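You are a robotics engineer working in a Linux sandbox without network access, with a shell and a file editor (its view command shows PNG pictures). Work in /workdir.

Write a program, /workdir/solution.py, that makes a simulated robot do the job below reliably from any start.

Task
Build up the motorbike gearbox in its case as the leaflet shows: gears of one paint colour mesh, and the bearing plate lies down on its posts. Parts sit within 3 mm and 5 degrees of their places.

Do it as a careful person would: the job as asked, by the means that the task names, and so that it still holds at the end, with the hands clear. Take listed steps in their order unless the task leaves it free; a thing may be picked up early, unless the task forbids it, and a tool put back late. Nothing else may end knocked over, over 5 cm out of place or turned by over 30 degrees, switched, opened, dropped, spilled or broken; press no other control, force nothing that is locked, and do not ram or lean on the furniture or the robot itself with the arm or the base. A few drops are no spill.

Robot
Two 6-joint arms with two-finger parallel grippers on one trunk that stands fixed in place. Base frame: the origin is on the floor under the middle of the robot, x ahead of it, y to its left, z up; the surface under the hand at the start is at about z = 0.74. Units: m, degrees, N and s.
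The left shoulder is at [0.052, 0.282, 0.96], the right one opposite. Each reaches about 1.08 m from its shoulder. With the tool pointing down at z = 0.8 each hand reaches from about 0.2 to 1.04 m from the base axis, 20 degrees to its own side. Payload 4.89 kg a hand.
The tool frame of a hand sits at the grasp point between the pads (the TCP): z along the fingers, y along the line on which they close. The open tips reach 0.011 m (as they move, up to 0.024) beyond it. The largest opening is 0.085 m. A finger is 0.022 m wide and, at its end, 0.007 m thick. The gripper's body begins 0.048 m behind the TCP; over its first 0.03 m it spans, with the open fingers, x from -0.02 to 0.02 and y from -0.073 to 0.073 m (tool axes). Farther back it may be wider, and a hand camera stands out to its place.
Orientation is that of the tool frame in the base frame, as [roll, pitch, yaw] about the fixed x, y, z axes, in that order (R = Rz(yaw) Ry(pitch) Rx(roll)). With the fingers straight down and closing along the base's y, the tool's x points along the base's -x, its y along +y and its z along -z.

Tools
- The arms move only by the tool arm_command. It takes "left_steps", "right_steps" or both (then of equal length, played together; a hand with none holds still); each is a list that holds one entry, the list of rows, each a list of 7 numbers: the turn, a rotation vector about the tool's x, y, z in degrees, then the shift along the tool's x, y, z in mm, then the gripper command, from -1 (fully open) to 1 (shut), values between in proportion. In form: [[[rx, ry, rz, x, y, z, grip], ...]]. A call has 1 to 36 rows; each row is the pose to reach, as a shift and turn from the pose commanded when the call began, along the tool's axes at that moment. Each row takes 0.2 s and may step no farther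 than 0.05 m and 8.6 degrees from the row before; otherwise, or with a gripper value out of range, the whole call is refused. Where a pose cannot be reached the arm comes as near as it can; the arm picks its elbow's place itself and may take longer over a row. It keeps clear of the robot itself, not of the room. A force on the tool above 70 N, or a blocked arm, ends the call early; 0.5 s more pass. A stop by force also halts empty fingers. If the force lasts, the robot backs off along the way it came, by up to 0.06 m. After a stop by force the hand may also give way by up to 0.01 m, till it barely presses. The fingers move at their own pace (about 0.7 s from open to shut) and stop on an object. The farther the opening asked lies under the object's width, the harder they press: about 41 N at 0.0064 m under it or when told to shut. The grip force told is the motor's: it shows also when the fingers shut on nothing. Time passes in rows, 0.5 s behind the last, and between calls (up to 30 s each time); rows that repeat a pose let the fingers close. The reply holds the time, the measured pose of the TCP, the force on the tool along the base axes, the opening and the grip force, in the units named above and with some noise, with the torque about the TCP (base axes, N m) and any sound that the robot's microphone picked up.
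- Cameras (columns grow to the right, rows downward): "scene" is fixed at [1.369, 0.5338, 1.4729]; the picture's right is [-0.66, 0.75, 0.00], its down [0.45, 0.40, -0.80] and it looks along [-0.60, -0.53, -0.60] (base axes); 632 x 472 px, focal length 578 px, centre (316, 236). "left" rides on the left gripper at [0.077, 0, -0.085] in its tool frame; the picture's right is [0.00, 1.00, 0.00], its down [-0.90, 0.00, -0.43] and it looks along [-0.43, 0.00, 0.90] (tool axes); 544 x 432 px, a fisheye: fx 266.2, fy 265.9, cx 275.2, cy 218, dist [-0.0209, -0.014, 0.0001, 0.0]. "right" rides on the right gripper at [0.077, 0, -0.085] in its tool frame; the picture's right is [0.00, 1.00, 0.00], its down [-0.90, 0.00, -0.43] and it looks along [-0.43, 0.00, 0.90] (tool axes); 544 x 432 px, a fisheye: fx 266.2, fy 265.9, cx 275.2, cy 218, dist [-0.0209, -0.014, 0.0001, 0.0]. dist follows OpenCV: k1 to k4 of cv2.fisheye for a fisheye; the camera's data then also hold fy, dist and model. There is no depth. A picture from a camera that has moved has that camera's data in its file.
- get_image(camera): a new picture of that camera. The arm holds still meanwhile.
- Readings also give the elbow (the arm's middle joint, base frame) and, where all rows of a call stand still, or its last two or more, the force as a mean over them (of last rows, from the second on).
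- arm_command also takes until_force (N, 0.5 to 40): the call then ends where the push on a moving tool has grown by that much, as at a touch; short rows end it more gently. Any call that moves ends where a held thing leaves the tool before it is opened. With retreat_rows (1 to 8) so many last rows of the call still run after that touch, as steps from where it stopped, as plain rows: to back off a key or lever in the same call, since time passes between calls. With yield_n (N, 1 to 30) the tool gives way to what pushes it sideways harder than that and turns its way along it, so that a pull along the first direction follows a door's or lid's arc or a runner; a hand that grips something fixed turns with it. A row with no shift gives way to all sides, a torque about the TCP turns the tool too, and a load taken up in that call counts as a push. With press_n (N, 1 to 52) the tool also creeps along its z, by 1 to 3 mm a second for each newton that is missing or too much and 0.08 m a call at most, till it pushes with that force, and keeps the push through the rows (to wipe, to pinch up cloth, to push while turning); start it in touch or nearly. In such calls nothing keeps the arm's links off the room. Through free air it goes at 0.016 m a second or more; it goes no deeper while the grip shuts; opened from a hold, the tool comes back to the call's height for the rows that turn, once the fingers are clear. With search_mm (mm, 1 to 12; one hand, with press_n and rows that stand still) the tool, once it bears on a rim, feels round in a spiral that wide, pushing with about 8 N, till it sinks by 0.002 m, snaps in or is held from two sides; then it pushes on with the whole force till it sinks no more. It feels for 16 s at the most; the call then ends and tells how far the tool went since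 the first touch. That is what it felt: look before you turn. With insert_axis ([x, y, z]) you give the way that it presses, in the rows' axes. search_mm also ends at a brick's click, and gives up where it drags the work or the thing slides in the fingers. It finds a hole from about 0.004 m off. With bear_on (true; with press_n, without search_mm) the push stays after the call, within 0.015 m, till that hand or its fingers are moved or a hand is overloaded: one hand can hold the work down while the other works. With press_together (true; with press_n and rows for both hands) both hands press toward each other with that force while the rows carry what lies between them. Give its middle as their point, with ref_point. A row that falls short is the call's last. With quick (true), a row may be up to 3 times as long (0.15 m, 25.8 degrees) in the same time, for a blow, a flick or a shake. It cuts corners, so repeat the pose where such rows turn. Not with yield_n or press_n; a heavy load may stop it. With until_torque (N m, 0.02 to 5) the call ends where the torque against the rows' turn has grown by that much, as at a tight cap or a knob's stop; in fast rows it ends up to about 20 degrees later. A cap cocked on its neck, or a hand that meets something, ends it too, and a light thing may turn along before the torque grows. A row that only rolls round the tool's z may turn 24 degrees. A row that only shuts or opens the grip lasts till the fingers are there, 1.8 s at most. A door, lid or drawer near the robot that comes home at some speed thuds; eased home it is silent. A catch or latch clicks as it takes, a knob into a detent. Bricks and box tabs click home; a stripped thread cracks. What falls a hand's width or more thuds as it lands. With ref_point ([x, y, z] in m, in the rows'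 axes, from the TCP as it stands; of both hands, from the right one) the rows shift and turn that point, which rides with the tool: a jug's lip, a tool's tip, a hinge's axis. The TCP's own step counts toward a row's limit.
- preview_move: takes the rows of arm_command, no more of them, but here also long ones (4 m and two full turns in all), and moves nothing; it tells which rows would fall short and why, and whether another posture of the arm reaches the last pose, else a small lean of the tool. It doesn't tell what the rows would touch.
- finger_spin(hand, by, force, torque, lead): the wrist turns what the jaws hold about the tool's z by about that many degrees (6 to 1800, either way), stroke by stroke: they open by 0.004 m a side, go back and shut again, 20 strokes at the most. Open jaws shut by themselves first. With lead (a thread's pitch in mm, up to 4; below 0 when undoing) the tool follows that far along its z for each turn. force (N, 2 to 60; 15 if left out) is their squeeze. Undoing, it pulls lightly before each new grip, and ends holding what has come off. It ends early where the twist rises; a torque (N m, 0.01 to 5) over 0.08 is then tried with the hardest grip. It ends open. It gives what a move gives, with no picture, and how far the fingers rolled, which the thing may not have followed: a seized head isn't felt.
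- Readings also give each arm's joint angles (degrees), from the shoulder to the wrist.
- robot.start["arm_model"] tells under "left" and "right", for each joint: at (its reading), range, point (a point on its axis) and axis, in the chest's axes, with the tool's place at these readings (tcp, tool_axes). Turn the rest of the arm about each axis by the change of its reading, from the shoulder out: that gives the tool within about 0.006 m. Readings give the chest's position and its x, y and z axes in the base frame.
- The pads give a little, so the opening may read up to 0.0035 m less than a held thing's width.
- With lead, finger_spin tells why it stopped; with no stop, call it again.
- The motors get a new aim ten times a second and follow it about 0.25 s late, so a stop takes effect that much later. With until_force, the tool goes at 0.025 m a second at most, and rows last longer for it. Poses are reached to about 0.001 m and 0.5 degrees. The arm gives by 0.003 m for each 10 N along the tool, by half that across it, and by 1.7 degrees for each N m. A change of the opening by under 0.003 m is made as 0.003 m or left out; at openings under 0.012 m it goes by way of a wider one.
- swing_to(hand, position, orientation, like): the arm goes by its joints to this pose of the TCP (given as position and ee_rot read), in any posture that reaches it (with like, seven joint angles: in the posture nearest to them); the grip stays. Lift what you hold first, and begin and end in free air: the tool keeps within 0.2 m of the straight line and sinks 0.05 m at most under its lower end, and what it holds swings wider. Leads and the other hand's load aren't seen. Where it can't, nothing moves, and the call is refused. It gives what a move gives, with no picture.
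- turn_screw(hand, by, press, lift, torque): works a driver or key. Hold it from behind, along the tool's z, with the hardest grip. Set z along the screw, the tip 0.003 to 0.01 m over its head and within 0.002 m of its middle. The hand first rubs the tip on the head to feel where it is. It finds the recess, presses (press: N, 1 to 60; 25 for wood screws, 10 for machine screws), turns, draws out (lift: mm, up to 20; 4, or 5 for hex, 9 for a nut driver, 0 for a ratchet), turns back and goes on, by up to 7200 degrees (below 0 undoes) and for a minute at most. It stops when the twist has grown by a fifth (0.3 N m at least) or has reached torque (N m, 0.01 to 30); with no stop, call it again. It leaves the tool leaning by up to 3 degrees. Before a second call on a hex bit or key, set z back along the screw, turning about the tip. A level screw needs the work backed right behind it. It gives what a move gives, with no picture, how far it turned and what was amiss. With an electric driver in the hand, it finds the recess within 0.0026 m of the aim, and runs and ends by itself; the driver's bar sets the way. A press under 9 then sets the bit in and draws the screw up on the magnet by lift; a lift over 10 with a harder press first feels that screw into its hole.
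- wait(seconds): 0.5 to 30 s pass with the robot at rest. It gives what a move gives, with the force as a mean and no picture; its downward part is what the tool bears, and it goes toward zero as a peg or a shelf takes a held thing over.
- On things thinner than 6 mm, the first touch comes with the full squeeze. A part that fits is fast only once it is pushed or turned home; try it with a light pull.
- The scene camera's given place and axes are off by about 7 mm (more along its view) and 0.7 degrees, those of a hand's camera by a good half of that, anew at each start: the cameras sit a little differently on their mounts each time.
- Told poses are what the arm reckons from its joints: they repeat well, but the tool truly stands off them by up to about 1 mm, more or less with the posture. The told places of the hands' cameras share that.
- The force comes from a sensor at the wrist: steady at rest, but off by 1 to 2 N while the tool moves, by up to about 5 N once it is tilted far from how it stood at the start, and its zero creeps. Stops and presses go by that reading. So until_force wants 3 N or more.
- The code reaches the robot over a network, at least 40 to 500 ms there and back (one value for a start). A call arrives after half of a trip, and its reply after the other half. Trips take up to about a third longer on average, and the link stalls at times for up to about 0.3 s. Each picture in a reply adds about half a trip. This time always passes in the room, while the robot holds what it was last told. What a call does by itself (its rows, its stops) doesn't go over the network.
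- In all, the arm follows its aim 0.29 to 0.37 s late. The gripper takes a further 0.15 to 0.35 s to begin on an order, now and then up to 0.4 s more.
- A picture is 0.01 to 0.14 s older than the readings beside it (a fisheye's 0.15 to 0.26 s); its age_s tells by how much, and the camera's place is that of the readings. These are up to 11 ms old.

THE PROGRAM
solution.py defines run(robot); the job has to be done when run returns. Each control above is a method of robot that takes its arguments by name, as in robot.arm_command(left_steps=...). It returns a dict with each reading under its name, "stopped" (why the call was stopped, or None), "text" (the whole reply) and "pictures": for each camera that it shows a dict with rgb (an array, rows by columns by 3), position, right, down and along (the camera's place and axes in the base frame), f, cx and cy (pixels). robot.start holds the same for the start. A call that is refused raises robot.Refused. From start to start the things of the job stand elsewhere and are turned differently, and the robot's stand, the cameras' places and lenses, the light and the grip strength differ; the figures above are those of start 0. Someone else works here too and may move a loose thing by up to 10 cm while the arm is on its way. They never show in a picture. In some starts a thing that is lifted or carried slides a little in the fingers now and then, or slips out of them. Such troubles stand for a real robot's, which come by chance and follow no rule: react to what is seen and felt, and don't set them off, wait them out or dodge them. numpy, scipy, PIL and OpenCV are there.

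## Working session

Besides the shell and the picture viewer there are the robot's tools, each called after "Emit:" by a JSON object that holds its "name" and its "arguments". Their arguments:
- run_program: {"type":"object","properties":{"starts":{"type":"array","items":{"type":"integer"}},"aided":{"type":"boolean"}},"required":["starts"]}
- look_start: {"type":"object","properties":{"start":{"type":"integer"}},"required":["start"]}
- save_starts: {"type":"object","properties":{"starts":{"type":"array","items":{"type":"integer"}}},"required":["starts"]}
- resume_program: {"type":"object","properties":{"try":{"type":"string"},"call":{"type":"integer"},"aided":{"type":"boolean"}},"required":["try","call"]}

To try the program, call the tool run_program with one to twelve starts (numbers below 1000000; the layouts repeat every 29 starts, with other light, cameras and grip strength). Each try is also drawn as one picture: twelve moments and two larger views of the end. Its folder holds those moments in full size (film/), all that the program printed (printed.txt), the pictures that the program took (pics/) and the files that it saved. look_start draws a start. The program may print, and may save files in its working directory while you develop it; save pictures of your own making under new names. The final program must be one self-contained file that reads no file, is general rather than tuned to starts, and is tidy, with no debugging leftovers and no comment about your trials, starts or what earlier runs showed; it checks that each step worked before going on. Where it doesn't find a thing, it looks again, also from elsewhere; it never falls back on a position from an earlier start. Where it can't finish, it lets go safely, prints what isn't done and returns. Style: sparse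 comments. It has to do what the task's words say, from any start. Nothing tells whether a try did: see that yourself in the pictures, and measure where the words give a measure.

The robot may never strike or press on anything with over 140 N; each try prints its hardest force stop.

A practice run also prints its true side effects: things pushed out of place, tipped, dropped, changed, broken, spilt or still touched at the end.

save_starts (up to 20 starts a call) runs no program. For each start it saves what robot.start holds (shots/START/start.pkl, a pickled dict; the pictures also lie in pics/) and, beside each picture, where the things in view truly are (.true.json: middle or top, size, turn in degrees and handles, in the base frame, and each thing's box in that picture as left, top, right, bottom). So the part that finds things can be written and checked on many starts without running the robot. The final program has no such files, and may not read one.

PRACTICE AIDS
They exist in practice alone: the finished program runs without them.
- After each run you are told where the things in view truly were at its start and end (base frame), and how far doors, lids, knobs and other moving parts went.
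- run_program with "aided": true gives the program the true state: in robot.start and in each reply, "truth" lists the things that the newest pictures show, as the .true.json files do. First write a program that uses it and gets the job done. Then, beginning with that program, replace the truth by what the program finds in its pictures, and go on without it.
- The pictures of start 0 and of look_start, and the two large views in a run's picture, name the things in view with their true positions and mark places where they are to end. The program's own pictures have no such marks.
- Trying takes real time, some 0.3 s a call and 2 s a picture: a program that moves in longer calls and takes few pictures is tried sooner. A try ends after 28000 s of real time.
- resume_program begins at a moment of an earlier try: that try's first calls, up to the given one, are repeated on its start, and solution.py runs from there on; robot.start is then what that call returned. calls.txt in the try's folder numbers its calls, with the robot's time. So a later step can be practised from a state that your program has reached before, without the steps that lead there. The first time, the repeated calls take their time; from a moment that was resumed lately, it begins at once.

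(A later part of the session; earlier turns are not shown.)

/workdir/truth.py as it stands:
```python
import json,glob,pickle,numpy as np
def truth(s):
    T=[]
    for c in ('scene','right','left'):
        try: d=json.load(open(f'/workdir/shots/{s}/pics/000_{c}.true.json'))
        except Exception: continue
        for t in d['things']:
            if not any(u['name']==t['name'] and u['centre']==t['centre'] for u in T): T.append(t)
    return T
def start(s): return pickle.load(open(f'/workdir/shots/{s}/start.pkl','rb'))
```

```bash
cd /workdir; cat src/p4_parts.py src/p5_room.py
```

```text
def best_views(views, points):
    """The nearest of the pictures that show these points, and not from too low."""
    middle = points.mean(0)
    views = [v for v in views if v.read(points, 'clear').mean() > 0.9 and unit(v.place - middle)[2] > 0.45]
    views.sort(key=lambda v: v.grain(middle))
    return [v for v in views[:5] if v.grain(middle) < 1.5 * views[0].grain(middle)]


def cylinder(radius, low, high):
    return np.vstack([around(12) * radius + z * UP for z in (low, high)])


class Part:
    """A loose part. Its axis points from its foot to its head; hole and seat tell where the foot goes."""
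    bite, offsets, push, teeth, paint = 3.5 * MM, (), 12, 0, 'steel'
    lying = long = tight = False

    def __init__(self, name, hole, seat, width, height):
        self.name, self.hole = name, hole
        self.seat, self.width, self.height = TABLE + seat * MM, width * MM, height * MM
        self.centre, self.axis, self.last_seen = None, UP, None
        self.sure = self.let_go = self.fitted = False
        self.mouth, self.hints, self.misleads = SHAFT_TOP, [], []

    def sightings(self, chart, case, vacant):
        """(likeness, centre, axis) of all that looks like this part in a vacant place, the best first."""
        found = [self.examine(chart.views, *guess) for guess in self.guesses(chart, case, vacant)]
        found = [(like * ramp(apart(centre, case.middle), 1.0, 0.35), centre, axis) for like, centre, axis in found]
        return sorted((f for f in found if f[0] > 0.25), key=lambda f: -f[0])

    def inspect(self, views, case):
        """(likeness, centre, axis) from close by."""
        return self.examine(views, self.centre, self.axis)

    def axis_in(self, case):
        return UP

    def place_in(self, case):
        """Where its centre belongs."""
        return at_height(case.holes[self.hole], self.seat + self.height / 2)

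    def block(self):
        return block(self.centre, self.centre, self.width / 2, self.centre[2] + self.height / 2)

    def pieces(self):
        """The corners of its convex pieces, its axis upright."""
        return np.array([cylinder(self.width / 2 - 0.5 * MM, -self.height / 2, self.height / 2)])

    def turns(self):
        """Rotation vectors for some of the ways in which it may have fallen."""
        return np.vstack([np.zeros(3), around(8) * np.pi / 4, around(16)[:8] * np.pi / 2])

    def yaws(self, step):
        return np.arange(0, 360, step)

    def pinches(self, leans, offsets, step=10):
        yaw, lean, offset = patch(self.yaws(step), leans, offsets).T
        point = self.centre + (self.bite - self.height / 2) * UP
        return pinch(point + heading(yaw) * offset[:, None], yaw, lean, self.width, 7 * MM * np.clip(lean / 20, -1, 1))

    def grasps(self):
        """Groups of poses in which the pads close on it, the handiest first."""
        yield self.pinches(0, 0)
        for lean in range(0, 55, 5):
            yield self.pinches((lean, -lean), (0, *self.offsets))
        for short in (3, 6, 8):
            yield self.pinches(np.arange(35, 56, 2.5), -short * MM, 2.5)

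    def seatings(self, hold, case):
        """Poses in which it sits in its place, the handiest first."""
        yaws = case.angle + np.array([0, 180, 10, 190, -10, 170] if abs(hold.upright_lean) < 2 else [])
        return hold.poses(self.place_in(case), yaws, 0)

    def slide(self, view, centre, axis):
        """How far from this centre it shows in the fingers."""
        return np.zeros(3)

    def touches(self):
        """Over which holes the finger tips bear on it once it is fitted, and at which opening."""
        return [(self.hole, 0.0)]


class Ring(Part):
    """A gear or a collar, known by its bore, its colour and how far out that reaches."""

    def __init__(self, name, hole, seat, width, height, paint, painted, teeth):
        super().__init__(name, hole, seat, width, height)
        self.paint, self.painted, self.teeth = paint, painted * MM, teeth

    def guesses(self, chart, case, vacant):
        paint, bench = chart.mean(0.012, self.paint, 'bench')
        terms = [(paint, around(36) * (self.painted - 2 * MM), 1.0), (paint, around(36) * (self.painted + 3 * MM), -0.7),
                 (bench, around(36) * (self.width / 2 + 8 * MM), 0.3)]
        score, turn = chart.sweep(terms)
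        return [(place + (self.height / 2 + case.floors(place)[0]) * UP, UP)
                for _, place, _ in chart.peaks(score * vacant, turn, 0.55, 0.012)[:6]]

    def balls(self):
        return np.c_[self.centre + around(12) * (self.width - self.height) / 2, np.full(12, self.height / 2)]

    def slide(self, view, centre, axis):
        top = centre + self.height / 2 * UP
        bore = find_hole(view, top, BORE, 8 * MM)
        return np.zeros(3) if bore is None else bore - top

    def touches(self):
        return [(self.hole, 0.018)]

    def examine(self, views, centre, axis):
        top, spokes = centre + self.height / 2 * UP, around(36)
        views = best_views(views, top + spokes * self.width / 2)
        if not views:
            return 0, centre, axis
        matches, offsets = zip(*(hole_map(v, top, BORE, 5 * MM) for v in views))
        top = top + offsets[0].reshape(-1, 3)[sum(matches).argmax()]
        bores = [trace_ring(v, top, BORE) for v in views]
        top = np.median([c for c, radius, scatter in bores if abs(radius - BORE) < MM and scatter < 0.3 * MM] or [top], 0)
        radii = np.arange(8 * MM, self.width / 2 + 8 * MM, 0.25 * MM)
        layers = np.array([v.read(top + spokes[:, None] * radii[:, None], self.paint, 'bench', 'green') for v in views])
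        paint, bench, green = layers.mean((0, 2))
        edge = np.argmax(np.append(paint[4:-1] < 0.5 * paint[:8].max(), True)) + 4
        excess = radii[edge] - self.painted
        if self.paint == 'blue' and bench[-1] > 0.9:
            excess = (excess + radii[np.argmax(bench > 0.5)] - self.width / 2) / 2
        likeness = np.exp(-(excess / (1.3 * MM + 0.03 * self.painted)) ** 2) * ramp(bench[-1] + green[-1], 0.15, 0.5)
        likeness *= ramp(paint[max(edge - 12, 2)] - paint[min(edge + 16, len(radii) - 1)], 0.35, 0.65)
        if self.paint == 'yellow':
            brass = np.mean([v.brassy(top + spokes * 9.7 * MM) for v in views])
            likeness *= 1 - 0.75 * (brass if self.teeth else 1 - brass)
        return likeness, top - self.height / 2 * UP, UP


class Rod(Part):
    """A shaft, the drum or a dowel: round steps (length, width), known by their outline and shade."""

    def __init__(self, name, hole, seat, steps, width, bite, shade):
        super().__init__(name, hole, seat, width, sum(length for length, _ in steps))
        self.levels = np.cumsum([0] + [length for length, _ in steps]) * MM - self.height / 2
        self.radii, self.shade = np.array([0] + [across / 2 for _, across in steps] + [0]) * MM, shade
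        self.bite, self.mouth, self.long = bite * MM, TABLE + HOLE_TOP[hole], len(steps) > 1
        if not self.long:
            self.offsets, self.push, self.tight = (6 * MM, -6 * MM), 50, True

    @property
    def lying(self):
        return self.axis[2] < 0.5

    def block(self):
        if not self.lying:
            return super().block()
        ends = self.line(self.centre, self.axis, -0.45, 0.45)
        return block(ends[0], ends[-1], self.width / 2, self.centre[2] + self.radii.max())

    def balls(self):
        along = np.linspace(-1, 1, 13) * (self.height / 2 - self.radii[1])
        radii = np.minimum(self.radii[np.searchsorted(self.levels, along)], self.height / 2 - abs(along))
        return np.c_[self.centre + np.outer(along, self.axis), radii]

    def pieces(self):
        return np.array([cylinder(*step) for step in zip(self.radii[1:], self.levels, self.levels[1:])])

    def grasps(self):
        """A lying one is taken with the hand leaning over its head, so that a quarter turn stands it up."""
        if not self.lying:
            yield from super().grasps()
            return
        head, way, _ = patch([1] if self.long else [1, -1], [1, -1]).T
        points = self.centre + np.outer(head, self.axis) * 7 * MM - UP * min(self.width / 2 - 1.5 * MM, 10 * MM)
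        for lean in (55, 50, 60, 45, 40, 35, 65, 0, 10, 20, 30):
            yield pinch(points, bearing(np.outer(-head * way, self.axis)), way * lean, self.width, way * 11 * MM * min(lean / 20, 1))

    def seatings(self, hold, case):
        if not self.long:
            return super().seatings(hold, case)
        turns = sorted(np.arange(0, 360, 15), key=lambda turn: abs(wrap(turn, 180)))
        return hold.poses(self.place_in(case), case.angle + np.array(turns), hold.upright_lean)

    def guesses(self, chart, case, vacant):
        tip, both, standing, lying = self.radii[1], np.array([-1, 1]), [], []
        vacant = vacant * (ndimage.uniform_filter(chart.mean(0.012, 'plain', 'bench')[1], int(0.06 / chart.step)) > 0.15)
        cuts = ((0.101, 'plain'), (0.101, 'steel')) if self.long else ((0.012, 'steel'), (0.024, 'steel'))
        cut = np.mean([chart.mean(*c)[0] for c in cuts], 0)
        score, turn = chart.sweep([(cut, around(12) * tip / 2, 1), (cut, around(36) * (tip + 5 * MM), -1)])
        for _, place, _ in chart.peaks(score * vacant, turn, 0.15, 0.008)[:50]:
            floors = (0.0, 6 * MM) if 'shaft' in self.name else case.floors(place)
            standing += [(place + (self.height / 2 + floor) * UP, UP) for floor in floors]
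        steel, = chart.mean(0.015 if self.width > 0.02 else 0.006, 'steel')
        along = np.outer(both, self.height / 2 - np.arange(3, 13) * MM).ravel()
        score, turn = chart.sweep([(steel, patch(along, both * tip / 2), 1), (steel, patch(along, both * (tip + 4 * MM)), -0.7),
                                   (steel, patch(both * (self.height / 2 + 4 * MM), 0), -0.3)], np.arange(0, 180, 5))
        for _, place, angle in chart.peaks(score * vacant, turn, 0.4, 0.012)[:10]:
            lying.append((place + (self.width / 4 + self.radii.max() / 2 + case.floors(place)[0]) * UP, heading(angle)))
        guesses = []
        for group, count in ((standing, 8), (lying, 3)):
            guesses += sorted(group, key=lambda g: -self.likeness(chart.views, *g, 2 * MM))[:count]
        return guesses + [(centre, -axis) for centre, axis in guesses if not axis[2] and self.long]

    def inspect(self, views, case):
        ways = (1, -1) if self.lying and self.long else (1,)
        return max((self.examine(views, self.centre, way * self.axis) for way in ways), key=lambda found: found[0])

    def line(self, centre, axis, start, end):
        return centre + np.outer(np.linspace(start, end, 13) * self.height, axis)

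    def likeness(self, views, centre, axis, play=0.0):
        views = best_views(views, self.line(centre, axis, -0.5, 0.5))
        if not views:
            return 0
        shifts, found = np.unique(patch([-play, 0, play], [-play, 0, play]), axis=0), []
        ends = centre + np.outer([1] if axis[2] else [1, -1], axis) * (self.height / 2 - 7 * MM * (1 - axis[2]))
        beside = np.outer([1, -1], np.cross(axis, UP)) * 11 * MM
        for view in views:
            strength = edge_strength(view, *self.outline(view, centre, axis), shifts).max()
            steel = view.read(ends[:, None] + around(8) * 2.5 * MM, 'steel').mean(1)
            steel *= 1 - view.read(ends[:, None] + beside, 'steel').mean(1) * (1 - axis[2])
            shade = np.median(view.read(self.line(centre, axis, -0.3, 0.3), 'light')) - 0.4 * (1 - axis[2])
            found.append((strength, steel.min(), shade))
        strength, steel, shade = np.median(found, 0)
        return strength * ramp(steel, 0.15, 0.6) * np.interp(shade, self.shade, (0, 1, 1, 0))

    def outline(self, view, centre, axis):
        """Points of the outline as this camera sees it, and the way out at each."""
        sight = centre - view.place
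        side = unit(np.cross(axis, sight) + 1e-9)
        away, arc, rows = np.cross(side, axis), heading(np.linspace(20, 160, 7))[:, :2], []
        for k, level in enumerate(self.levels):
            radius, end = self.radii[k:k + 2].max(), np.sign(self.radii[k] - self.radii[k + 1]) * axis
            if abs(self.radii[k] - self.radii[k + 1]) > 2 * MM:
                far = away * -np.sign((sight + level * axis) @ end)
                rows += [(level * axis + radius * out, np.cross(axis, out), out + end) for out in arc @ (side, far)]
            if k:
                back = min(self.radii[k] / (sight @ away), 0.7)
                flanks = [way * np.sqrt(1 - back ** 2) * side - back * away for way in (1, -1)]
                count = int(np.sqrt((level - self.levels[k - 1]) / MM)) + 2
                rows += [(t * axis + self.radii[k] * out, axis, out)
                         for t in np.linspace(self.levels[k - 1], level, count)[1:-1] for out in flanks]
        points, along, out = np.array(rows).swapaxes(0, 1)
        normal = unit(np.cross(along, points + sight))
        return centre + points, normal * np.sign((normal * out).sum(1, keepdims=True))

    def align(self, views, centre, axis, ways, reach, swivel):
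        """Shifts it along two ways, and swivels it between them, till its outline lies on the pictures' edges."""
        grid = patch(np.linspace(-1, 1, 9), np.linspace(-1, 1, 9))[:, :2] @ ways
        for scale in (1, 0.35, 0.12):
            trials = []
            for angle in np.unique(np.linspace(-1, 1, 7) * swivel * scale):
                trial, shifts = Rotation.from_rotvec(np.cross(*ways) * angle, degrees=True).apply(axis), grid * reach * scale
                edge = np.mean([edge_strength(v, *self.outline(v, centre, trial), shifts) for v in views], 0)
                trials.append((edge.max(), centre + shifts[edge.argmax()], trial))
            strength, centre, axis = max(trials, key=lambda t: t[0])
        return strength, centre, axis

    def examine(self, views, centre, axis):
        views = best_views(views, self.line(centre, axis, -0.5, 0.5))
        if views:
            _, centre, axis = self.align(views, centre, axis, heading([0, 90]), 4 * MM, 0 if axis[2] else 8)
        return self.likeness(views, centre, axis), centre, axis


def edge_strength(view, points, out, shifts):
    """For each shift of an outline, how much the colours on its two sides differ (0 to 1)."""
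    insets = np.array([0.6, 1.6])[:, None, None, None] * max(view.grain(points[0]), 0.8 * MM)
    points = points + shifts[:, None]
    inner, outer = np.log(view.colour(np.array([points - insets * out, points + insets * out])) + 12)
    clear = view.read(points[len(shifts) // 2], 'clear')
    return (np.tanh(np.linalg.norm(inner - outer, axis=-1) / 0.6) * clear).mean(0).sum(1) / (clear.sum() + 0.1)


class Plate(Part):
    """The bearing plate; its axis runs along the row of its holes."""
    bite, offsets, push, long = 2.5 * MM, (0.02, -0.02, 0.04, -0.04), 20, True

    def place_in(self, case):
        return at_height(case.middle, self.seat + self.height / 2)

    def axis_in(self, case):
        return heading(case.angle)

    def block(self):
        ends = self.holes(self.centre, self.axis)
        return block(ends[0], ends[-1], 0.022, ends[0, 2])

    def balls(self):
        grid = patch(np.linspace(-0.091, 0.091, 16), (-0.015, 0, 0.015))
        return np.c_[self.centre + turned(grid, bearing(self.axis)), np.full(len(grid), self.height / 2)]

    def pieces(self):
        return np.array([patch((-0.005, 0.005), (-0.02, 0.02), (z, z + 0.048)) for z in np.arange(-2, 2) * 0.048])

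    def turns(self):
        return Rotation.from_euler('yz', patch(90, np.arange(0, 180, 10))[:, :2], degrees=True).as_rotvec()

    def yaws(self, step):
        return bearing(self.axis) + np.array([0, 180])

    def seatings(self, hold, case):
        yaws = [hold.pose[3] + case.angle - hold.angle] if abs(hold.upright_lean) < 2 else []
        return hold.poses(self.place_in(case), yaws, 0)

    def slide(self, view, centre, axis):
        holes = self.holes(centre, axis)
        found = [find_hole(view, hole, radius, 8 * MM) for hole, radius in zip(holes, HOLE_RADIUS)]
        return np.median([f - hole for f, hole in zip(found, holes) if f is not None] or [np.zeros(3)], 0)

    def touches(self):
        return [(0, 0.018), (4, 0.018)]

    def holes(self, centre, axis):
        return centre + np.outer(HOLE_ROW, axis) + self.height / 2 * UP

    def guesses(self, chart, case, vacant):
        plain, bench = chart.mean(0.012, 'plain', 'bench')
        along, across = np.linspace(-0.09, 0.09, 30), np.linspace(-0.015, 0.015, 6)
        terms = [(plain, patch(along, [-0.016, 0.016]), 0.3), (bench, patch(along, [-0.026, 0.026]), 0.3),
                 (plain, patch([-0.093, 0.093], across), 0.2), (bench, patch([-0.101, 0.101], across), 0.2)]
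        score, turn = chart.sweep(terms, np.arange(0, 180, 3))
        peaks = chart.peaks(score * vacant, turn, 0.6, 0.05)[:3]
        return [(place + self.height / 2 * UP, way * heading(angle)) for _, place, angle in peaks for way in (1, -1)]

    def examine(self, views, centre, axis, reach=6 * MM):
        rows, places = [], []
        for row, hole, radius in zip(HOLE_ROW, self.holes(centre, axis), HOLE_RADIUS):
            found = [find_hole(v, hole, radius, reach) for v in best_views(views, hole + around(8) * radius)]
            found = [f for f in found if f is not None]
            if found:
                rows.append(row)
                places.append(np.median(found, 0))
        if len(rows) < 3:
            return 0, centre, axis
        axis = unit(np.polyfit(rows, places, 1)[0] * (1, 1, 0))
        middles = np.array(places) - np.outer(rows, axis)
        scatter = apart(middles, middles.mean(0)).max()
        return len(rows) / 5 * ramp(scatter, 3 * MM, MM), at_height(middles.mean(0), centre[2]), axis


def parts_in_order():
    shaft = [(20, 11), (3, 19), (58, 13.4), (17, 11)]
    parts = [Rod('input shaft', 2, 12, shaft, 13.4, 52, (-1.25, -1.0, 0.2, 0.4)),
             Rod('output shaft', 3, 12, shaft, 13.4, 52, (-4, -3, -1.2, -0.95))]
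    pairs = [('white', 'plain', (3, 59, 28.3, 33), (2, 28, 13.0, 15)), ('yellow', 'yellow', (3, 54, 20.5, 30), (2, 34, 12.5, 18)),
             ('red', 'red', (3, 49, 17.5, 27), (2, 39, 13.7, 21)), ('blue', 'blue', (2, 45.5, 16.9, 25), (3, 42, 15.3, 23))]
    for level, (colour, paint, *gears) in enumerate(pairs):
        parts += [Ring(f'{colour} {"input" if hole == 2 else "output"} gear', hole, 36.5 + 12 * level, width, 12, paint, painted, teeth)
                  for hole, width, painted, teeth in gears]
    parts += [Ring('thrust collar', hole, 84.3, 24, 10, 'yellow', 11.8, 0) for hole in (2, 3)]
    parts += [Rod('case dowel', hole, 84, [(26, 10)], 10, 16, (-4, -3, -0.85, -0.6)) for hole in (0, 4)]
    parts += [Rod('selector drum', 1, 12, [(22, 11), (60, 29.5), (16, 11)], 29.5, 68, (-1.8, -1.4, 0.1, 0.4))]
    return parts + [Plate('bearing plate', None, 96, 40, 10)]


def block(start, end, radius, top):
    """Something solid up to a height, within a radius of a level line."""
    return np.array([*start[:2], *end[:2], radius, top])


def from_line(points, start, end):
    run, offset = end - start, points - start
    share = np.clip((offset * run).sum(-1) / ((run * run).sum(-1) + 1e-12), 0, 1)
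    return np.linalg.norm(offset - share[..., None] * run, axis=-1)


def covered(points, blocks, margin):
    inside = np.zeros(points.shape[:-1], bool)
    for b in blocks:
        inside |= from_line(points[..., :2], b[:2], b[2:4]) < b[4] + margin
    return inside


class Clutter:
    """Whatever else stands about: the places, level by level, through which no picture shows the bench."""
    LEVELS = np.array([0.0, 0.015, 0.03, 0.06, 0.1, 0.15])

    def __init__(self, chart, case):
        self.chart, solid = chart, []
        for height in self.LEVELS[:-1]:
            clear, bench, green = chart.stack(height, 'bench', 'green')
            solid.append((clear.sum(0) > 2.5) & ((bench + green).max(0) < 0.5))
        self.solid = np.logical_and.accumulate(solid) & ~ndimage.binary_dilation(case.holds(chart.points), iterations=5)
        self.forget([])

    def forget(self, blocks):
        self.solid &= ~covered(self.chart.points, blocks, 0.01)
        self.solid[:, 0, 0] = True
        self.reach = np.array([ndimage.distance_transform_edt(~level) - 1 for level in self.solid]) * self.chart.step

    def distance(self, points):
        cells = np.int32(np.round((points[:, :2] - self.chart.points[0, 0, :2]) / self.chart.step))
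        inside = np.clip(cells, 0, np.subtract(self.solid.shape[1:], 1))
        level = self.reach[:, inside[:, 0], inside[:, 1]] + apart(cells, inside) * self.chart.step
        return np.hypot(np.maximum(level, 0), np.maximum(points[:, 2] - TABLE - self.LEVELS[1:, None], 0)).min(0)


class Room:
    """What stands on the bench, and the ways past it."""

    def __init__(self, leaflets, blocks, clutter):
        self.leaflets, self.blocks, self.clutter = leaflets, blocks, clutter

    def ways_out(self, hand, part, poses):
        """From poses that hold a part: up till it is free, then back along the fingers; and the room on each way."""
        tops = [b[5] - part.centre[2] + part.height / 2 for b in self.blocks if covered(part.centre, [b], 0)]
        poses = hand.unwound(poses)
        lifted = shifted(poses, (max(tops, default=0) + 8 * MM) * UP)
        ways = np.stack([poses, lifted, backed(lifted, 0.03)], 1)
        return ways, self.clearance(hand, ways.reshape(-1, 5), part.width + SPREAD).reshape(-1, 3).min(1)

    def distance(self, centres, radii):
        """How far each ball is from all that stands about; far ones count as 0.04 m."""
        radii = np.broadcast_to(radii, centres.shape[:-1])
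        free = np.full(radii.shape, 0.04)
        top, heel = LEAFLET_TOP[::2], LEAFLET_HEEL[::2]
        for stand in self.leaflets:
            q = turned(centres - at_height(stand, TABLE), -stand[2])
            near = (abs(q[..., 1]) < 0.32) & (abs(q[..., 0] + 0.1) < 0.21) & (q[..., 2] < 0.37)
            x, y, z = q[near].T
            side = np.minimum(from_line(np.c_[x, z], np.zeros(2), top), from_line(np.c_[x, z], heel, top))
            side[(x < z / top[1] * top[0]) & (x > heel[0] + z / top[1] * (top[0] - heel[0]))] = 0
            gap = np.hypot(side, np.maximum(abs(y) - LEAFLET_HALF, 0)) - radii[near] - 5 * MM
            free[near] = np.minimum(free[near], gap)
        low = centres[..., 2] - radii < TABLE + 0.18
        points, reach, least = centres[low], radii[low], free[low]
        if self.clutter:
            least = np.minimum(least, self.clutter.distance(points) - reach)
        for b in self.blocks:
            span = apart(b[:2], b[2:4]) / 2 + b[4] + 0.04
            near = (points[:, 2] - reach < b[5] + 0.04) & (abs(points[:, 0] - (b[0] + b[2]) / 2) - reach < span)
            near &= abs(points[:, 1] - (b[1] + b[3]) / 2) - reach < span
            if near.any():
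                level, above = from_line(points[near, :2], b[:2], b[2:4]) - b[4], points[near, 2] - b[5]
                gap = np.where((level > 0) & (above > 0), np.hypot(level, above), np.maximum(level, above))
                least[near] = np.minimum(least[near], gap - reach[near])
        free[low] = least
        return free

    def clearance(self, hand, poses, gap, load=(), slack=0):
        """The least room round arm, hand and load in each pose; negative also where it can't be reached."""
        reached, arm, arm_radii = hand.shape(poses, slack)
        balls, poses = np.vstack([hand_balls(gap), *load]), poses[reached]
        centres = np.concatenate([poses[:, None, :3] + balls[:, :3] @ tool_axes(poses).swapaxes(1, 2), arm[reached]], 1)
        radii = np.r_[balls[:, 3], arm_radii]
        over_bench = centres[..., 2] - radii - TABLE
        over_bench[:, :24] = over_bench[:, len(balls) - len(load):len(balls)] = 1
        room = np.full(len(reached), -1.0)
        room[reached] = np.minimum(self.distance(centres, radii), over_bench).min(1)
        return room

    def route(self, hand, start, goal, gap, load=()):
        """Poses to pass on straight lines, the goal last; None if no way is found."""
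        ends, random = np.array([start, goal]), np.random.default_rng(0)
        tight = self.clearance(hand, ends, gap, load, 1)
        drawn_in = make_pose(ends[:, :3] - 0.15 * unit(ends[:, :3] - hand.base) + 0.05 * UP, ends[:, 3])

        def length(a, b):
            return np.linalg.norm((a - b) * (1, 1, 1, 0.001, 0.002), axis=-1)

        def roomy(poses):
            needed = (np.maximum(tight, -0.01) - 1.5 * MM + 0.1 * length(poses[:, None], ends)).min(1)
            return self.clearance(hand, poses, gap, load, 1) > np.minimum(needed, margin)

        for count, margin in ((40, 0.022), (150, 0.014), (300, 0.006)):
            nodes = start + np.clip(random.uniform(-0.6, 1.6, (count, 1)), 0, 1) * (goal - start)
            nodes += random.normal(size=(count, 5)) * (0.15, 0.15, 0, 20, 25) * random.random((count, 1)) ** 2
            nodes[:, 2] += random.random(count) * (TABLE + 0.42 - nodes[:, 2])
            nodes = np.vstack([shifted(ends, 0.04 * UP), shifted(ends, 0.1 * UP), backed(ends, 0.06), drawn_in, nodes])
            nodes = np.vstack([ends, nodes[roomy(nodes)]])
            queue, done = [(0.0, 0.0, [0])], set()
            for _ in range(12 * count):
                while queue and queue[0][2][-1] in done:
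                    heapq.heappop(queue)
                if not queue:
                    break
                _, cost, path = heapq.heappop(queue)
                if len(path) > 1 and not roomy(between(*nodes[path[-2:]], 0.012, 5.0)).all():
                    continue
                if path[-1] == 1:
                    return list(nodes[path[1:]])
                done.add(path[-1])
                costs = cost + length(nodes, nodes[path[-1]]) + 0.05
                for k, guess in enumerate(costs + 1.3 * length(nodes, goal)):
                    if k not in done:
                        heapq.heappush(queue, (guess, costs[k], path + [k]))
        return None
```

```bash
cd /workdir; cat src/p5b_fall.py; cat src/x_dbg.py src/x_drop.py; cat ed.py dev.py
```

```text
def fill_hull(image, pixels, value):
    cv2.fillConvexPoly(image, cv2.convexHull(np.int32(pixels * 16)), value, shift=4)


def ray_heights(view, blocks):
    """For each pixel, the height at which its ray meets one of the blocks."""
    heights = np.zeros_like(view.layers['grey'])
    for z, b in itertools.product(TABLE + np.arange(2, 112, 2) * MM, blocks):
        if z < b[5] + MM:
            rims = view.pixel([at_height(p, z) + around(12) * b[4] for p in np.linspace(b[:2], b[2:4], 5)])
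            for k in range(4):
                fill_hull(heights, np.vstack(rims[k:k + 2]), z)
    return heights


class Change:
    """What pictures show that earlier ones from the same poses did not, apart from the parts that are known."""

    def __init__(self, pairs, case, fixed, known):
        self.views, self.case = [view for view, _ in pairs], case
        for view, earlier in pairs:
            pixels = np.dstack(np.indices(view.layers['grey'].shape)[::-1])
            points = view.place + view.ray(pixels) * (view.place[2] - TABLE)
            clear = view.layers['clear'] * earlier.read(points, 'clear') > 250
            step = np.subtract(*(np.log(cv2.GaussianBlur(v.colour(points), (0, 0), 0.8) + 12) for v in (view, earlier)))
            step -= np.median(step[clear], 0)
            step = cv2.medianBlur(abs(step.mean(2) + 0.1) - 0.1 + 3 * step.std(2), 3)
            new = ramp(step / np.clip(ndimage.maximum_filter(cv2.blur(step, (5, 5)), 13), A0, A1), SH, SH + 0.3)
            bench = view.layers['bench'] / 255 * ~case.holds(view.onto(pixels, TABLE))
            clear &= ndimage.maximum_filter(ray_heights(view, known), 5) == 0
            gain = (new * (1 - bench) - (1 - new) * (NEG + bench)) * clear
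            view.layers.update(gain=np.float32(gain), hidden=ray_heights(view, fixed))

    def blobs(self, size):
        """Where several pictures agree on something new, the plainest first."""
        chart = Chart(self.views, self.case.middle - 0.45, self.case.middle + 0.45, 4 * MM)
        levels, votes = np.arange(6, 125, 8) * MM, []
        for height in levels:
            _, gain, hidden = chart.stack(height, 'gain', 'hidden')
            votes.append(ndimage.gaussian_filter(np.maximum((gain * (hidden < TABLE + height)).sum(0) - 1, 0), size / 0.016))
        peaks = chart.peaks(np.max(votes, 0), levels[np.argmax(votes, 0)], 0.2, size)
        return [place + height * UP for _, place, height in peaks]

    def covered(self, pieces, grow=0):
        """The gain of each pixel that shows these pieces, or of those in a band round them."""
        gains = [[]]
        for view in self.views:
            pixels = view.pixel(pieces)
            low, high = np.int32(np.maximum([pixels.min((0, 1)) - 5, pixels.max((0, 1)) + 6], 0))
            gain, hidden = (view.layers[name][low[1]:high[1], low[0]:high[0]] for name in ('gain', 'hidden'))
            if gain.size:
                mask = np.zeros(gain.shape, np.uint8)
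                for piece in pixels:
                    fill_hull(mask, piece - low, 1)
                if grow:
                    mask = cv2.dilate(mask, None, iterations=grow) - cv2.dilate(mask, None)
                gains.append(gain[(mask > 0) & (gain != 0) & (hidden < pieces[..., 2].mean() + 2 * MM)])
        return np.concatenate(gains)

    def fit(self, part, centre):
        """(likeness, centre, axis) of the part laid over what is new at a place."""
        shape, floor = part.pieces(), TABLE + self.case.floors(centre)[-1]

        def posed(state):
            pieces = state[:3] + shape @ Rotation.from_rotvec(state[3:]).as_matrix().T
            return pieces, max(floor - pieces[..., 2].min(), 0)

        def score(state):
            pieces, sunk = posed(state)
            return self.covered(pieces).sum() - 10 * (sunk / MM) ** 2

        steps = np.r_[np.full(3, 5 * MM), np.full(3, 0.25)]
        starts = [np.r_[centre + posed(np.r_[centre, turn])[1] * UP, turn] for turn in part.turns()]
        state = max((climb(score, start, steps) for start in starts), key=lambda found: found[1])[0]
        state = climb(score, state, steps)[0]
        inside, outside = (self.covered(posed(state)[0], grow) > 0 for grow in (0, 4))
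        axis = Rotation.from_rotvec(state[3:]).apply(UP)
        return inside.sum() / (inside.size + 50) - outside.sum() / (outside.size + 1), state[:3], axis * np.sign(axis[2])


# ---- debug tail ----
import pickle, time as _t, builtins
np.set_printoptions(precision=1, suppress=True, linewidth=220, legacy='1.25')
_CAP = 900
_F = open('dbg.txt', 'w'); _A = open('all.txt', 'w'); _S = dict(calls=0, t=0, truth=None, log=[], job=None, t0=_t.time())
def L(*a): builtins.print('%d %.0fs' % (_S['calls'], _S['t']), *a, file=_F, flush=True)
def print(*a): builtins.print('#%d' % _S['calls'], *a); L('!!', *a)
_N = {'first': 'white', 'second': 'yellow', 'third': 'red', 'fourth': 'blue'}
def _true(name, near):
    T = [t for t in _S['truth'] or [] if ' '.join(_N.get(w, w) for w in t['name'].split()) == name]
    if not T: return '-'
    t = min(T, key=lambda t: np.linalg.norm(t['centre'] - near)); return 'true%s tilt %s yaw %s' % ((t['centre'] - near) * 1e3, t['tilt'], t['yaw'])
def _p(p): return np.r_[p[:3] * 1e3, p[3:]]
class _R:
    def __init__(s, r): s.r, s.start, s.Refused = r, r.start, r.Refused
    def __getattr__(s, n):
        def f(**k):
            if _S['calls'] > _CAP: raise SystemExit('call cap')
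            r = getattr(s.r, n)(**k); _S['calls'] += 1; _S['t'] = r.get('time_s', _S['t'])
            if n == 'get_image':
                _S['truth'] = r.get('truth'); p = dict(r['pictures'][k['camera']]); p['rgb'] = cv2.imencode('.png', p['rgb'])[1]
                _S['log'].append((_S['calls'], k['camera'], p, r.get('truth')))
            elif 'press_n' in k or (r['stopped'] and 'as was asked' not in r['stopped']):
                h = 'left' if 'left_steps' in k else 'right'
                L('   ', {a: b for a, b in k.items() if 'steps' not in a}, np.array(r[h + '_position']) * 1e3, r[h + '_contact_force'], r[h + '_finger_gap'], (r['stopped'] or '')[:170], *[l[:200] for l in r['text'].split('\n') if l.startswith(('heard', 'search'))])
            if n == 'arm_command':
                h = 'left' if 'left_steps' in k else 'right'; w = k[h + '_steps'][0]
                builtins.print(_S['calls'], h[0], len(w), np.array(w[-1]), *[f'{a}={b}' for a, b in k.items() if 'steps' not in a], '->', np.array(r[h + '_position']) * 1e3, r[h + '_ee_rot'], r[h + '_contact_force'], r[h + '_finger_gap'], (r['stopped'] or '')[:110], *[l[:150] for l in r['text'].split('\n') if l.startswith(('heard', 'search', 'sound'))], file=_A, flush=True)
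            return r
        return f
def _wrap(cls, name, after):
    f = cls.__dict__[name]
    def g(s, *a, **k):
        r = f(s, *a, **k); after(s, r, *a); return r
    setattr(cls, name, g)
for _c in (Part, Ring, Rod, Plate):
    if 'inspect' in _c.__dict__: _wrap(_c, 'inspect', lambda s, r, *a: L('inspect', s.name, '%.2f' % r[0], r[1] * 1e3, r[2].round(2).tolist(), _true(s.name, r[1])))
    if 'slide' in _c.__dict__: _wrap(_c, 'slide', lambda s, r, v, c, *a: L('  slide', np.asarray(r) * 1e3 if r is not None else r, _true(s.name, c)))
_wrap(Job, 'take', lambda s, r, h, w, p: L('  took', h.name, _p(w[0]), 'gap %.1f' % (h.gap * 1e3), 'hold', h.hold.centre * 1e3))
_wrap(Job, 'lower', lambda s, r, h, p, q: L('  lowered', _p(h.pose - q)))
_wrap(Job, 'press_home', lambda s, r, *a: L('  felt %.1f' % (r * 1e3)))
_wrap(Job, 'set_down', lambda s, r, h, *a: L('  set down', _p(h.pose)))
_wrap(Job, 'take_stock', lambda s, r, *a: L('stock; missing:', [p.name for p in s.parts if p.centre is None], s.case.middle * 1e3, '%.1f' % s.case.angle))
_wrap(Job, '__init__', lambda s, r, *a: _S.update(job=s))
_run = run
def run(robot):
    try: _run(_R(robot))
    finally:
        j = _S['job']; L('end; real %.0f s, cpu %.0f' % (_t.time() - _S['t0'], _t.process_time()))
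        pickle.dump(dict(pics=_S['log'], start=robot.start, mount={h.name: h.mount for h in j.hands}, tint={h.name: h.tint for h in j.hands},
                         cases={h.name: h.case and (h.case.middle, h.case.angle) for h in j.hands}, leaf=j.leaflets), open('log.pkl', 'wb'))

_CAP = 1000
def _snap(s, tag):
    a = _S['calls']
    for hand, pose, _ in sorted(s.round, key=lambda r: r[0] is not s.hand):
        s.go(hand, pose)
        if hand.grip > -1: hand.set_gap(OPEN)
        hand.look()
    L('SNAP', a, tag)
def _build(s):
    views = s.survey(); s.measure_case(views); s.take_stock(sum(views.values(), []))
    for k in (DRUM, 1, 0): s.find(s.parts[k])
    s.rack_block = s.rack()
    rng = np.random.default_rng(int(s.case.middle[0] * 1e6))
    plan = min(_PLAN, key=lambda q: apart(q[0], s.parts[0].centre))
    for p in s.parts[:plan[1]]: s.persist(s.fit, p)
    _snap(s, 'ref %d' % plan[1])
    for k in plan[2]:
        p = s.parts[k]
        try:
            hand = s.pick_up(p); seated = s.can_seat(hand, hand.hold)
            if seated is None:
                s.set_down(hand); hand = s.pick_up(p); seated = s.can_seat(hand, hand.hold)
            if seated is None: s.set_down(hand); continue
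            above = shifted(seated, (SHAFT_TOP + 0.015 - p.seat) * UP)
            way = heading(bearing(hand.position - above[:3])); d = rng.uniform(0.025, 0.085)
            s.go(hand, shifted(above, way * (d + 0.01)))
            hand.hold = None; p.centre = None; hand.set_gap(p.width + 0.01)
            hand.move(shifted(hand.pose, 0.02 * UP))
            _snap(s, 'drop %d' % k)
        except Slipped as e:
            print(e); _snap(s, 'drop %d' % k)
        except Trouble as e:
            print(e)
            if s.hand.hold: return
Job.build = _build
Job.leads = lambda s, p: [(p.centre, p.axis)] if p.centre is not None else []
_PLAN = [([0.783, -0.182, 0.795], 0, [0, 1, 3, 12, 7, 15]), ([0.767, -0.122, 0.795], 2, [2, 3, 5, 10, 13, 14]), ([0.734, -0.235, 0.795], 4, [4, 5, 11, 12, 13, 15]), ([0.805, -0.008, 0.795], 6, [6, 7, 10, 12, 14]), ([0.828, -0.119, 0.795], 8, [8, 9, 10, 11, 13, 15]), ([0.77, -0.047, 0.795], 10, [10, 11, 12, 13, 14, 15]), ([0.632, 0.097, 0.795], 1, [1, 2, 9, 12, 13, 14])]
def sub(f,a,b):
    f={'1':'src/p1_view.py','2':'src/p2_arm.py','3':'src/p3_chart.py','4':'src/p4_parts.py','5':'src/p5_room.py','6':'src/p6_job.py'}.get(str(f),f)
    s=open(f).read(); assert s.count(a)==1,(f,a,s.count(a)); open(f,'w').write(s.replace(a,b))
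import glob,time,sys
for f in sorted(glob.glob('/workdir/src/p*.py')): exec(compile(open(f).read(),f,'exec'))
from data import *
from truth import *
from mont import mont
np.set_printoptions(precision=3,suppress=True,linewidth=200)
def views(s): return [View(p) for n,p in survey(s) if n!='scene']
def bgr(v): return np.ascontiguousarray(v.picture['rgb'][:,:,::-1])
def orthomap(V,low=(.2,-.95),high=(1.25,.95),step=.002,h=0):
    ch=Chart(V,low,high,step);I=[]
    for v in V:
        v.r,v.g,v.b=np.moveaxis(v.picture['rgb'],-1,0)
    c,b,g,r,be=ch.stack(h,'b','g','r','bench')
    w=c*(be+.02)**3; I=np.stack([(x*w).sum(0)/((w*c).sum(0)+1e-12) for x in(b,g,r)],-1).clip(0,255).astype(np.uint8)
    return I,lambda p:np.int32(np.round((np.asarray(p)[...,:2]-low)/step)[...,::-1])
def handviews(s):
    L=survey(s); return {h:[View(p) for n,p in L if n==h] for h in HANDS}
def scene(s):
    M,c,B=pickle.load(open('/workdir/sv.pkl','rb'))[s];H=handviews(s)
    return [v.remount(M[h]) for h in HANDS for v in H[h]],Case(*c),B
class Fake:
    def __init__(s): s.start=start(0)
def hands():
    r=Fake();R=dict(r.start);return [Hand(r,n,R) for n in HANDS]
NAME={'first':'white','second':'yellow','third':'red','fourth':'blue'}
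def myname(n): w=n.split(); return ' '.join([NAME.get(w[0],w[0])]+w[1:])
def short(n): return ''.join(w[:2] for w in n.split())
def crop(v,p,size,n=200,marks=()):
    u=v.pixel(p);k=size*266/np.linalg.norm(v.place-p)/n
    I=cv2.warpAffine(bgr(v),np.array([[k,0,u[0]-n/2*k],[0,k,u[1]-n/2*k]]),(n,n),flags=cv2.INTER_CUBIC|cv2.WARP_INVERSE_MAP);I=np.uint8(255*(I/255.)**.75)
    for m in marks:
        q=np.round((v.pixel(m)-u)/k+n/2).astype(int)
        if q.min()>=0 and q.max()<n: I[q[1],q[0]]=(0,255,0)
    return I
CAL={int(f.split('start')[1].split('/')[0]):f for f in sorted(glob.glob('/workdir/runs/016_*/log.pkl')+glob.glob('/workdir/cal/*start*/log.pkl'))}
def job(s):
    d=pickle.load(open(CAL[s],'rb'));j=Job(Fake());j.case=Case(*d['case']);j.leaflets=d['leaf'];j.fixed=j.case.blocks()
    V=[]
    for h in j.hands:
        h.case=j.case;h.mount=d['mount'][h.name];P=[p for n,p in d['views'] if n==h.name];W=[View(p) for p in P[:6]];h.tint=np.median([v.tint for v in W],0)
        V+=[v.remount(h.mount) for v in W+[View(p,h.tint) for p in P[6:]]]
    return j,V
class Run:
    def __init__(s,name):
        s.d=d=pickle.load(open(glob.glob('/workdir/runs/'+name+'/log.pkl')[0],'rb'));s.pics={p[0]:p for p in d['pics']};s.case=Case(*d['cases']['right'])
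    def view(s,n):
        _,h,p,t=s.pics[n];v=View(dict(p,rgb=cv2.imdecode(p['rgb'],1)),s.d['tint'][h]).remount(s.d['mount'][h]).mask_leaflets(s.d['leaf']);v.truth=t;v.hand=h;v.n=n;return v
    def before(s,n,k=1): return [s.view(m) for m in [m for m in s.pics if m<=n][-k:]]
    def job(s):
        j=Job(Fake());d=s.d;j.case=s.case;j.leaflets=d['leaf'];j.fixed=j.case.blocks();V=[]
        for h in j.hands:
            h.case=Case(*d['cases'][h.name]);h.mount=d['mount'][h.name];h.tint=d['tint'][h.name]
            P=[d['start']['pictures'][h.name]]+[dict(p[2],rgb=cv2.imdecode(p[2]['rgb'],1)) for p in d['pics'][:20] if p[1]==h.name]
            V+=[View(p,None if k<6 else h.tint).remount(h.mount) for k,p in enumerate(P)]
        return j,V
def layout(n):
    G=sorted(f for f in glob.glob('/workdir/runs/*_start*/dbg.txt') if int(f.split('start')[1].split('/')[0])%29==n)
    if n in CAL: d=pickle.load(open(CAL[n],'rb'));return Case(*d['case']),pickle.load(open('/workdir/v/stock%d.pkl'%n,'rb'))[0]
    SV=pickle.load(open('/workdir/sv.pkl','rb'))
    if n in SV: return Case(*SV[n][1]),SV[n][2]
    B,C=pickle.load(open('/workdir/lay.pkl','rb'))[n];near=n in (0,2,3,5,6,7,10,11,12,16,18,20,21,22,23,25,27,28)
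    c=Case(C[0][0],wrap(C[0][1]-90,180)+(90 if near else -90));b=min(B,key=lambda b:apart(b[0],c.place((0,.2,0))))
    b=np.r_[b[0],b[1]] if apart(b[0],c.place((0,.2,0)))<.12 else np.r_[c.place((0,.2,0))[:2],c.angle-90]
    return c,[b,np.r_[c.place((-.586,.192,0))[:2],c.angle-90],np.r_[c.place((.733,-.017,0))[:2],c.angle+90]]
```

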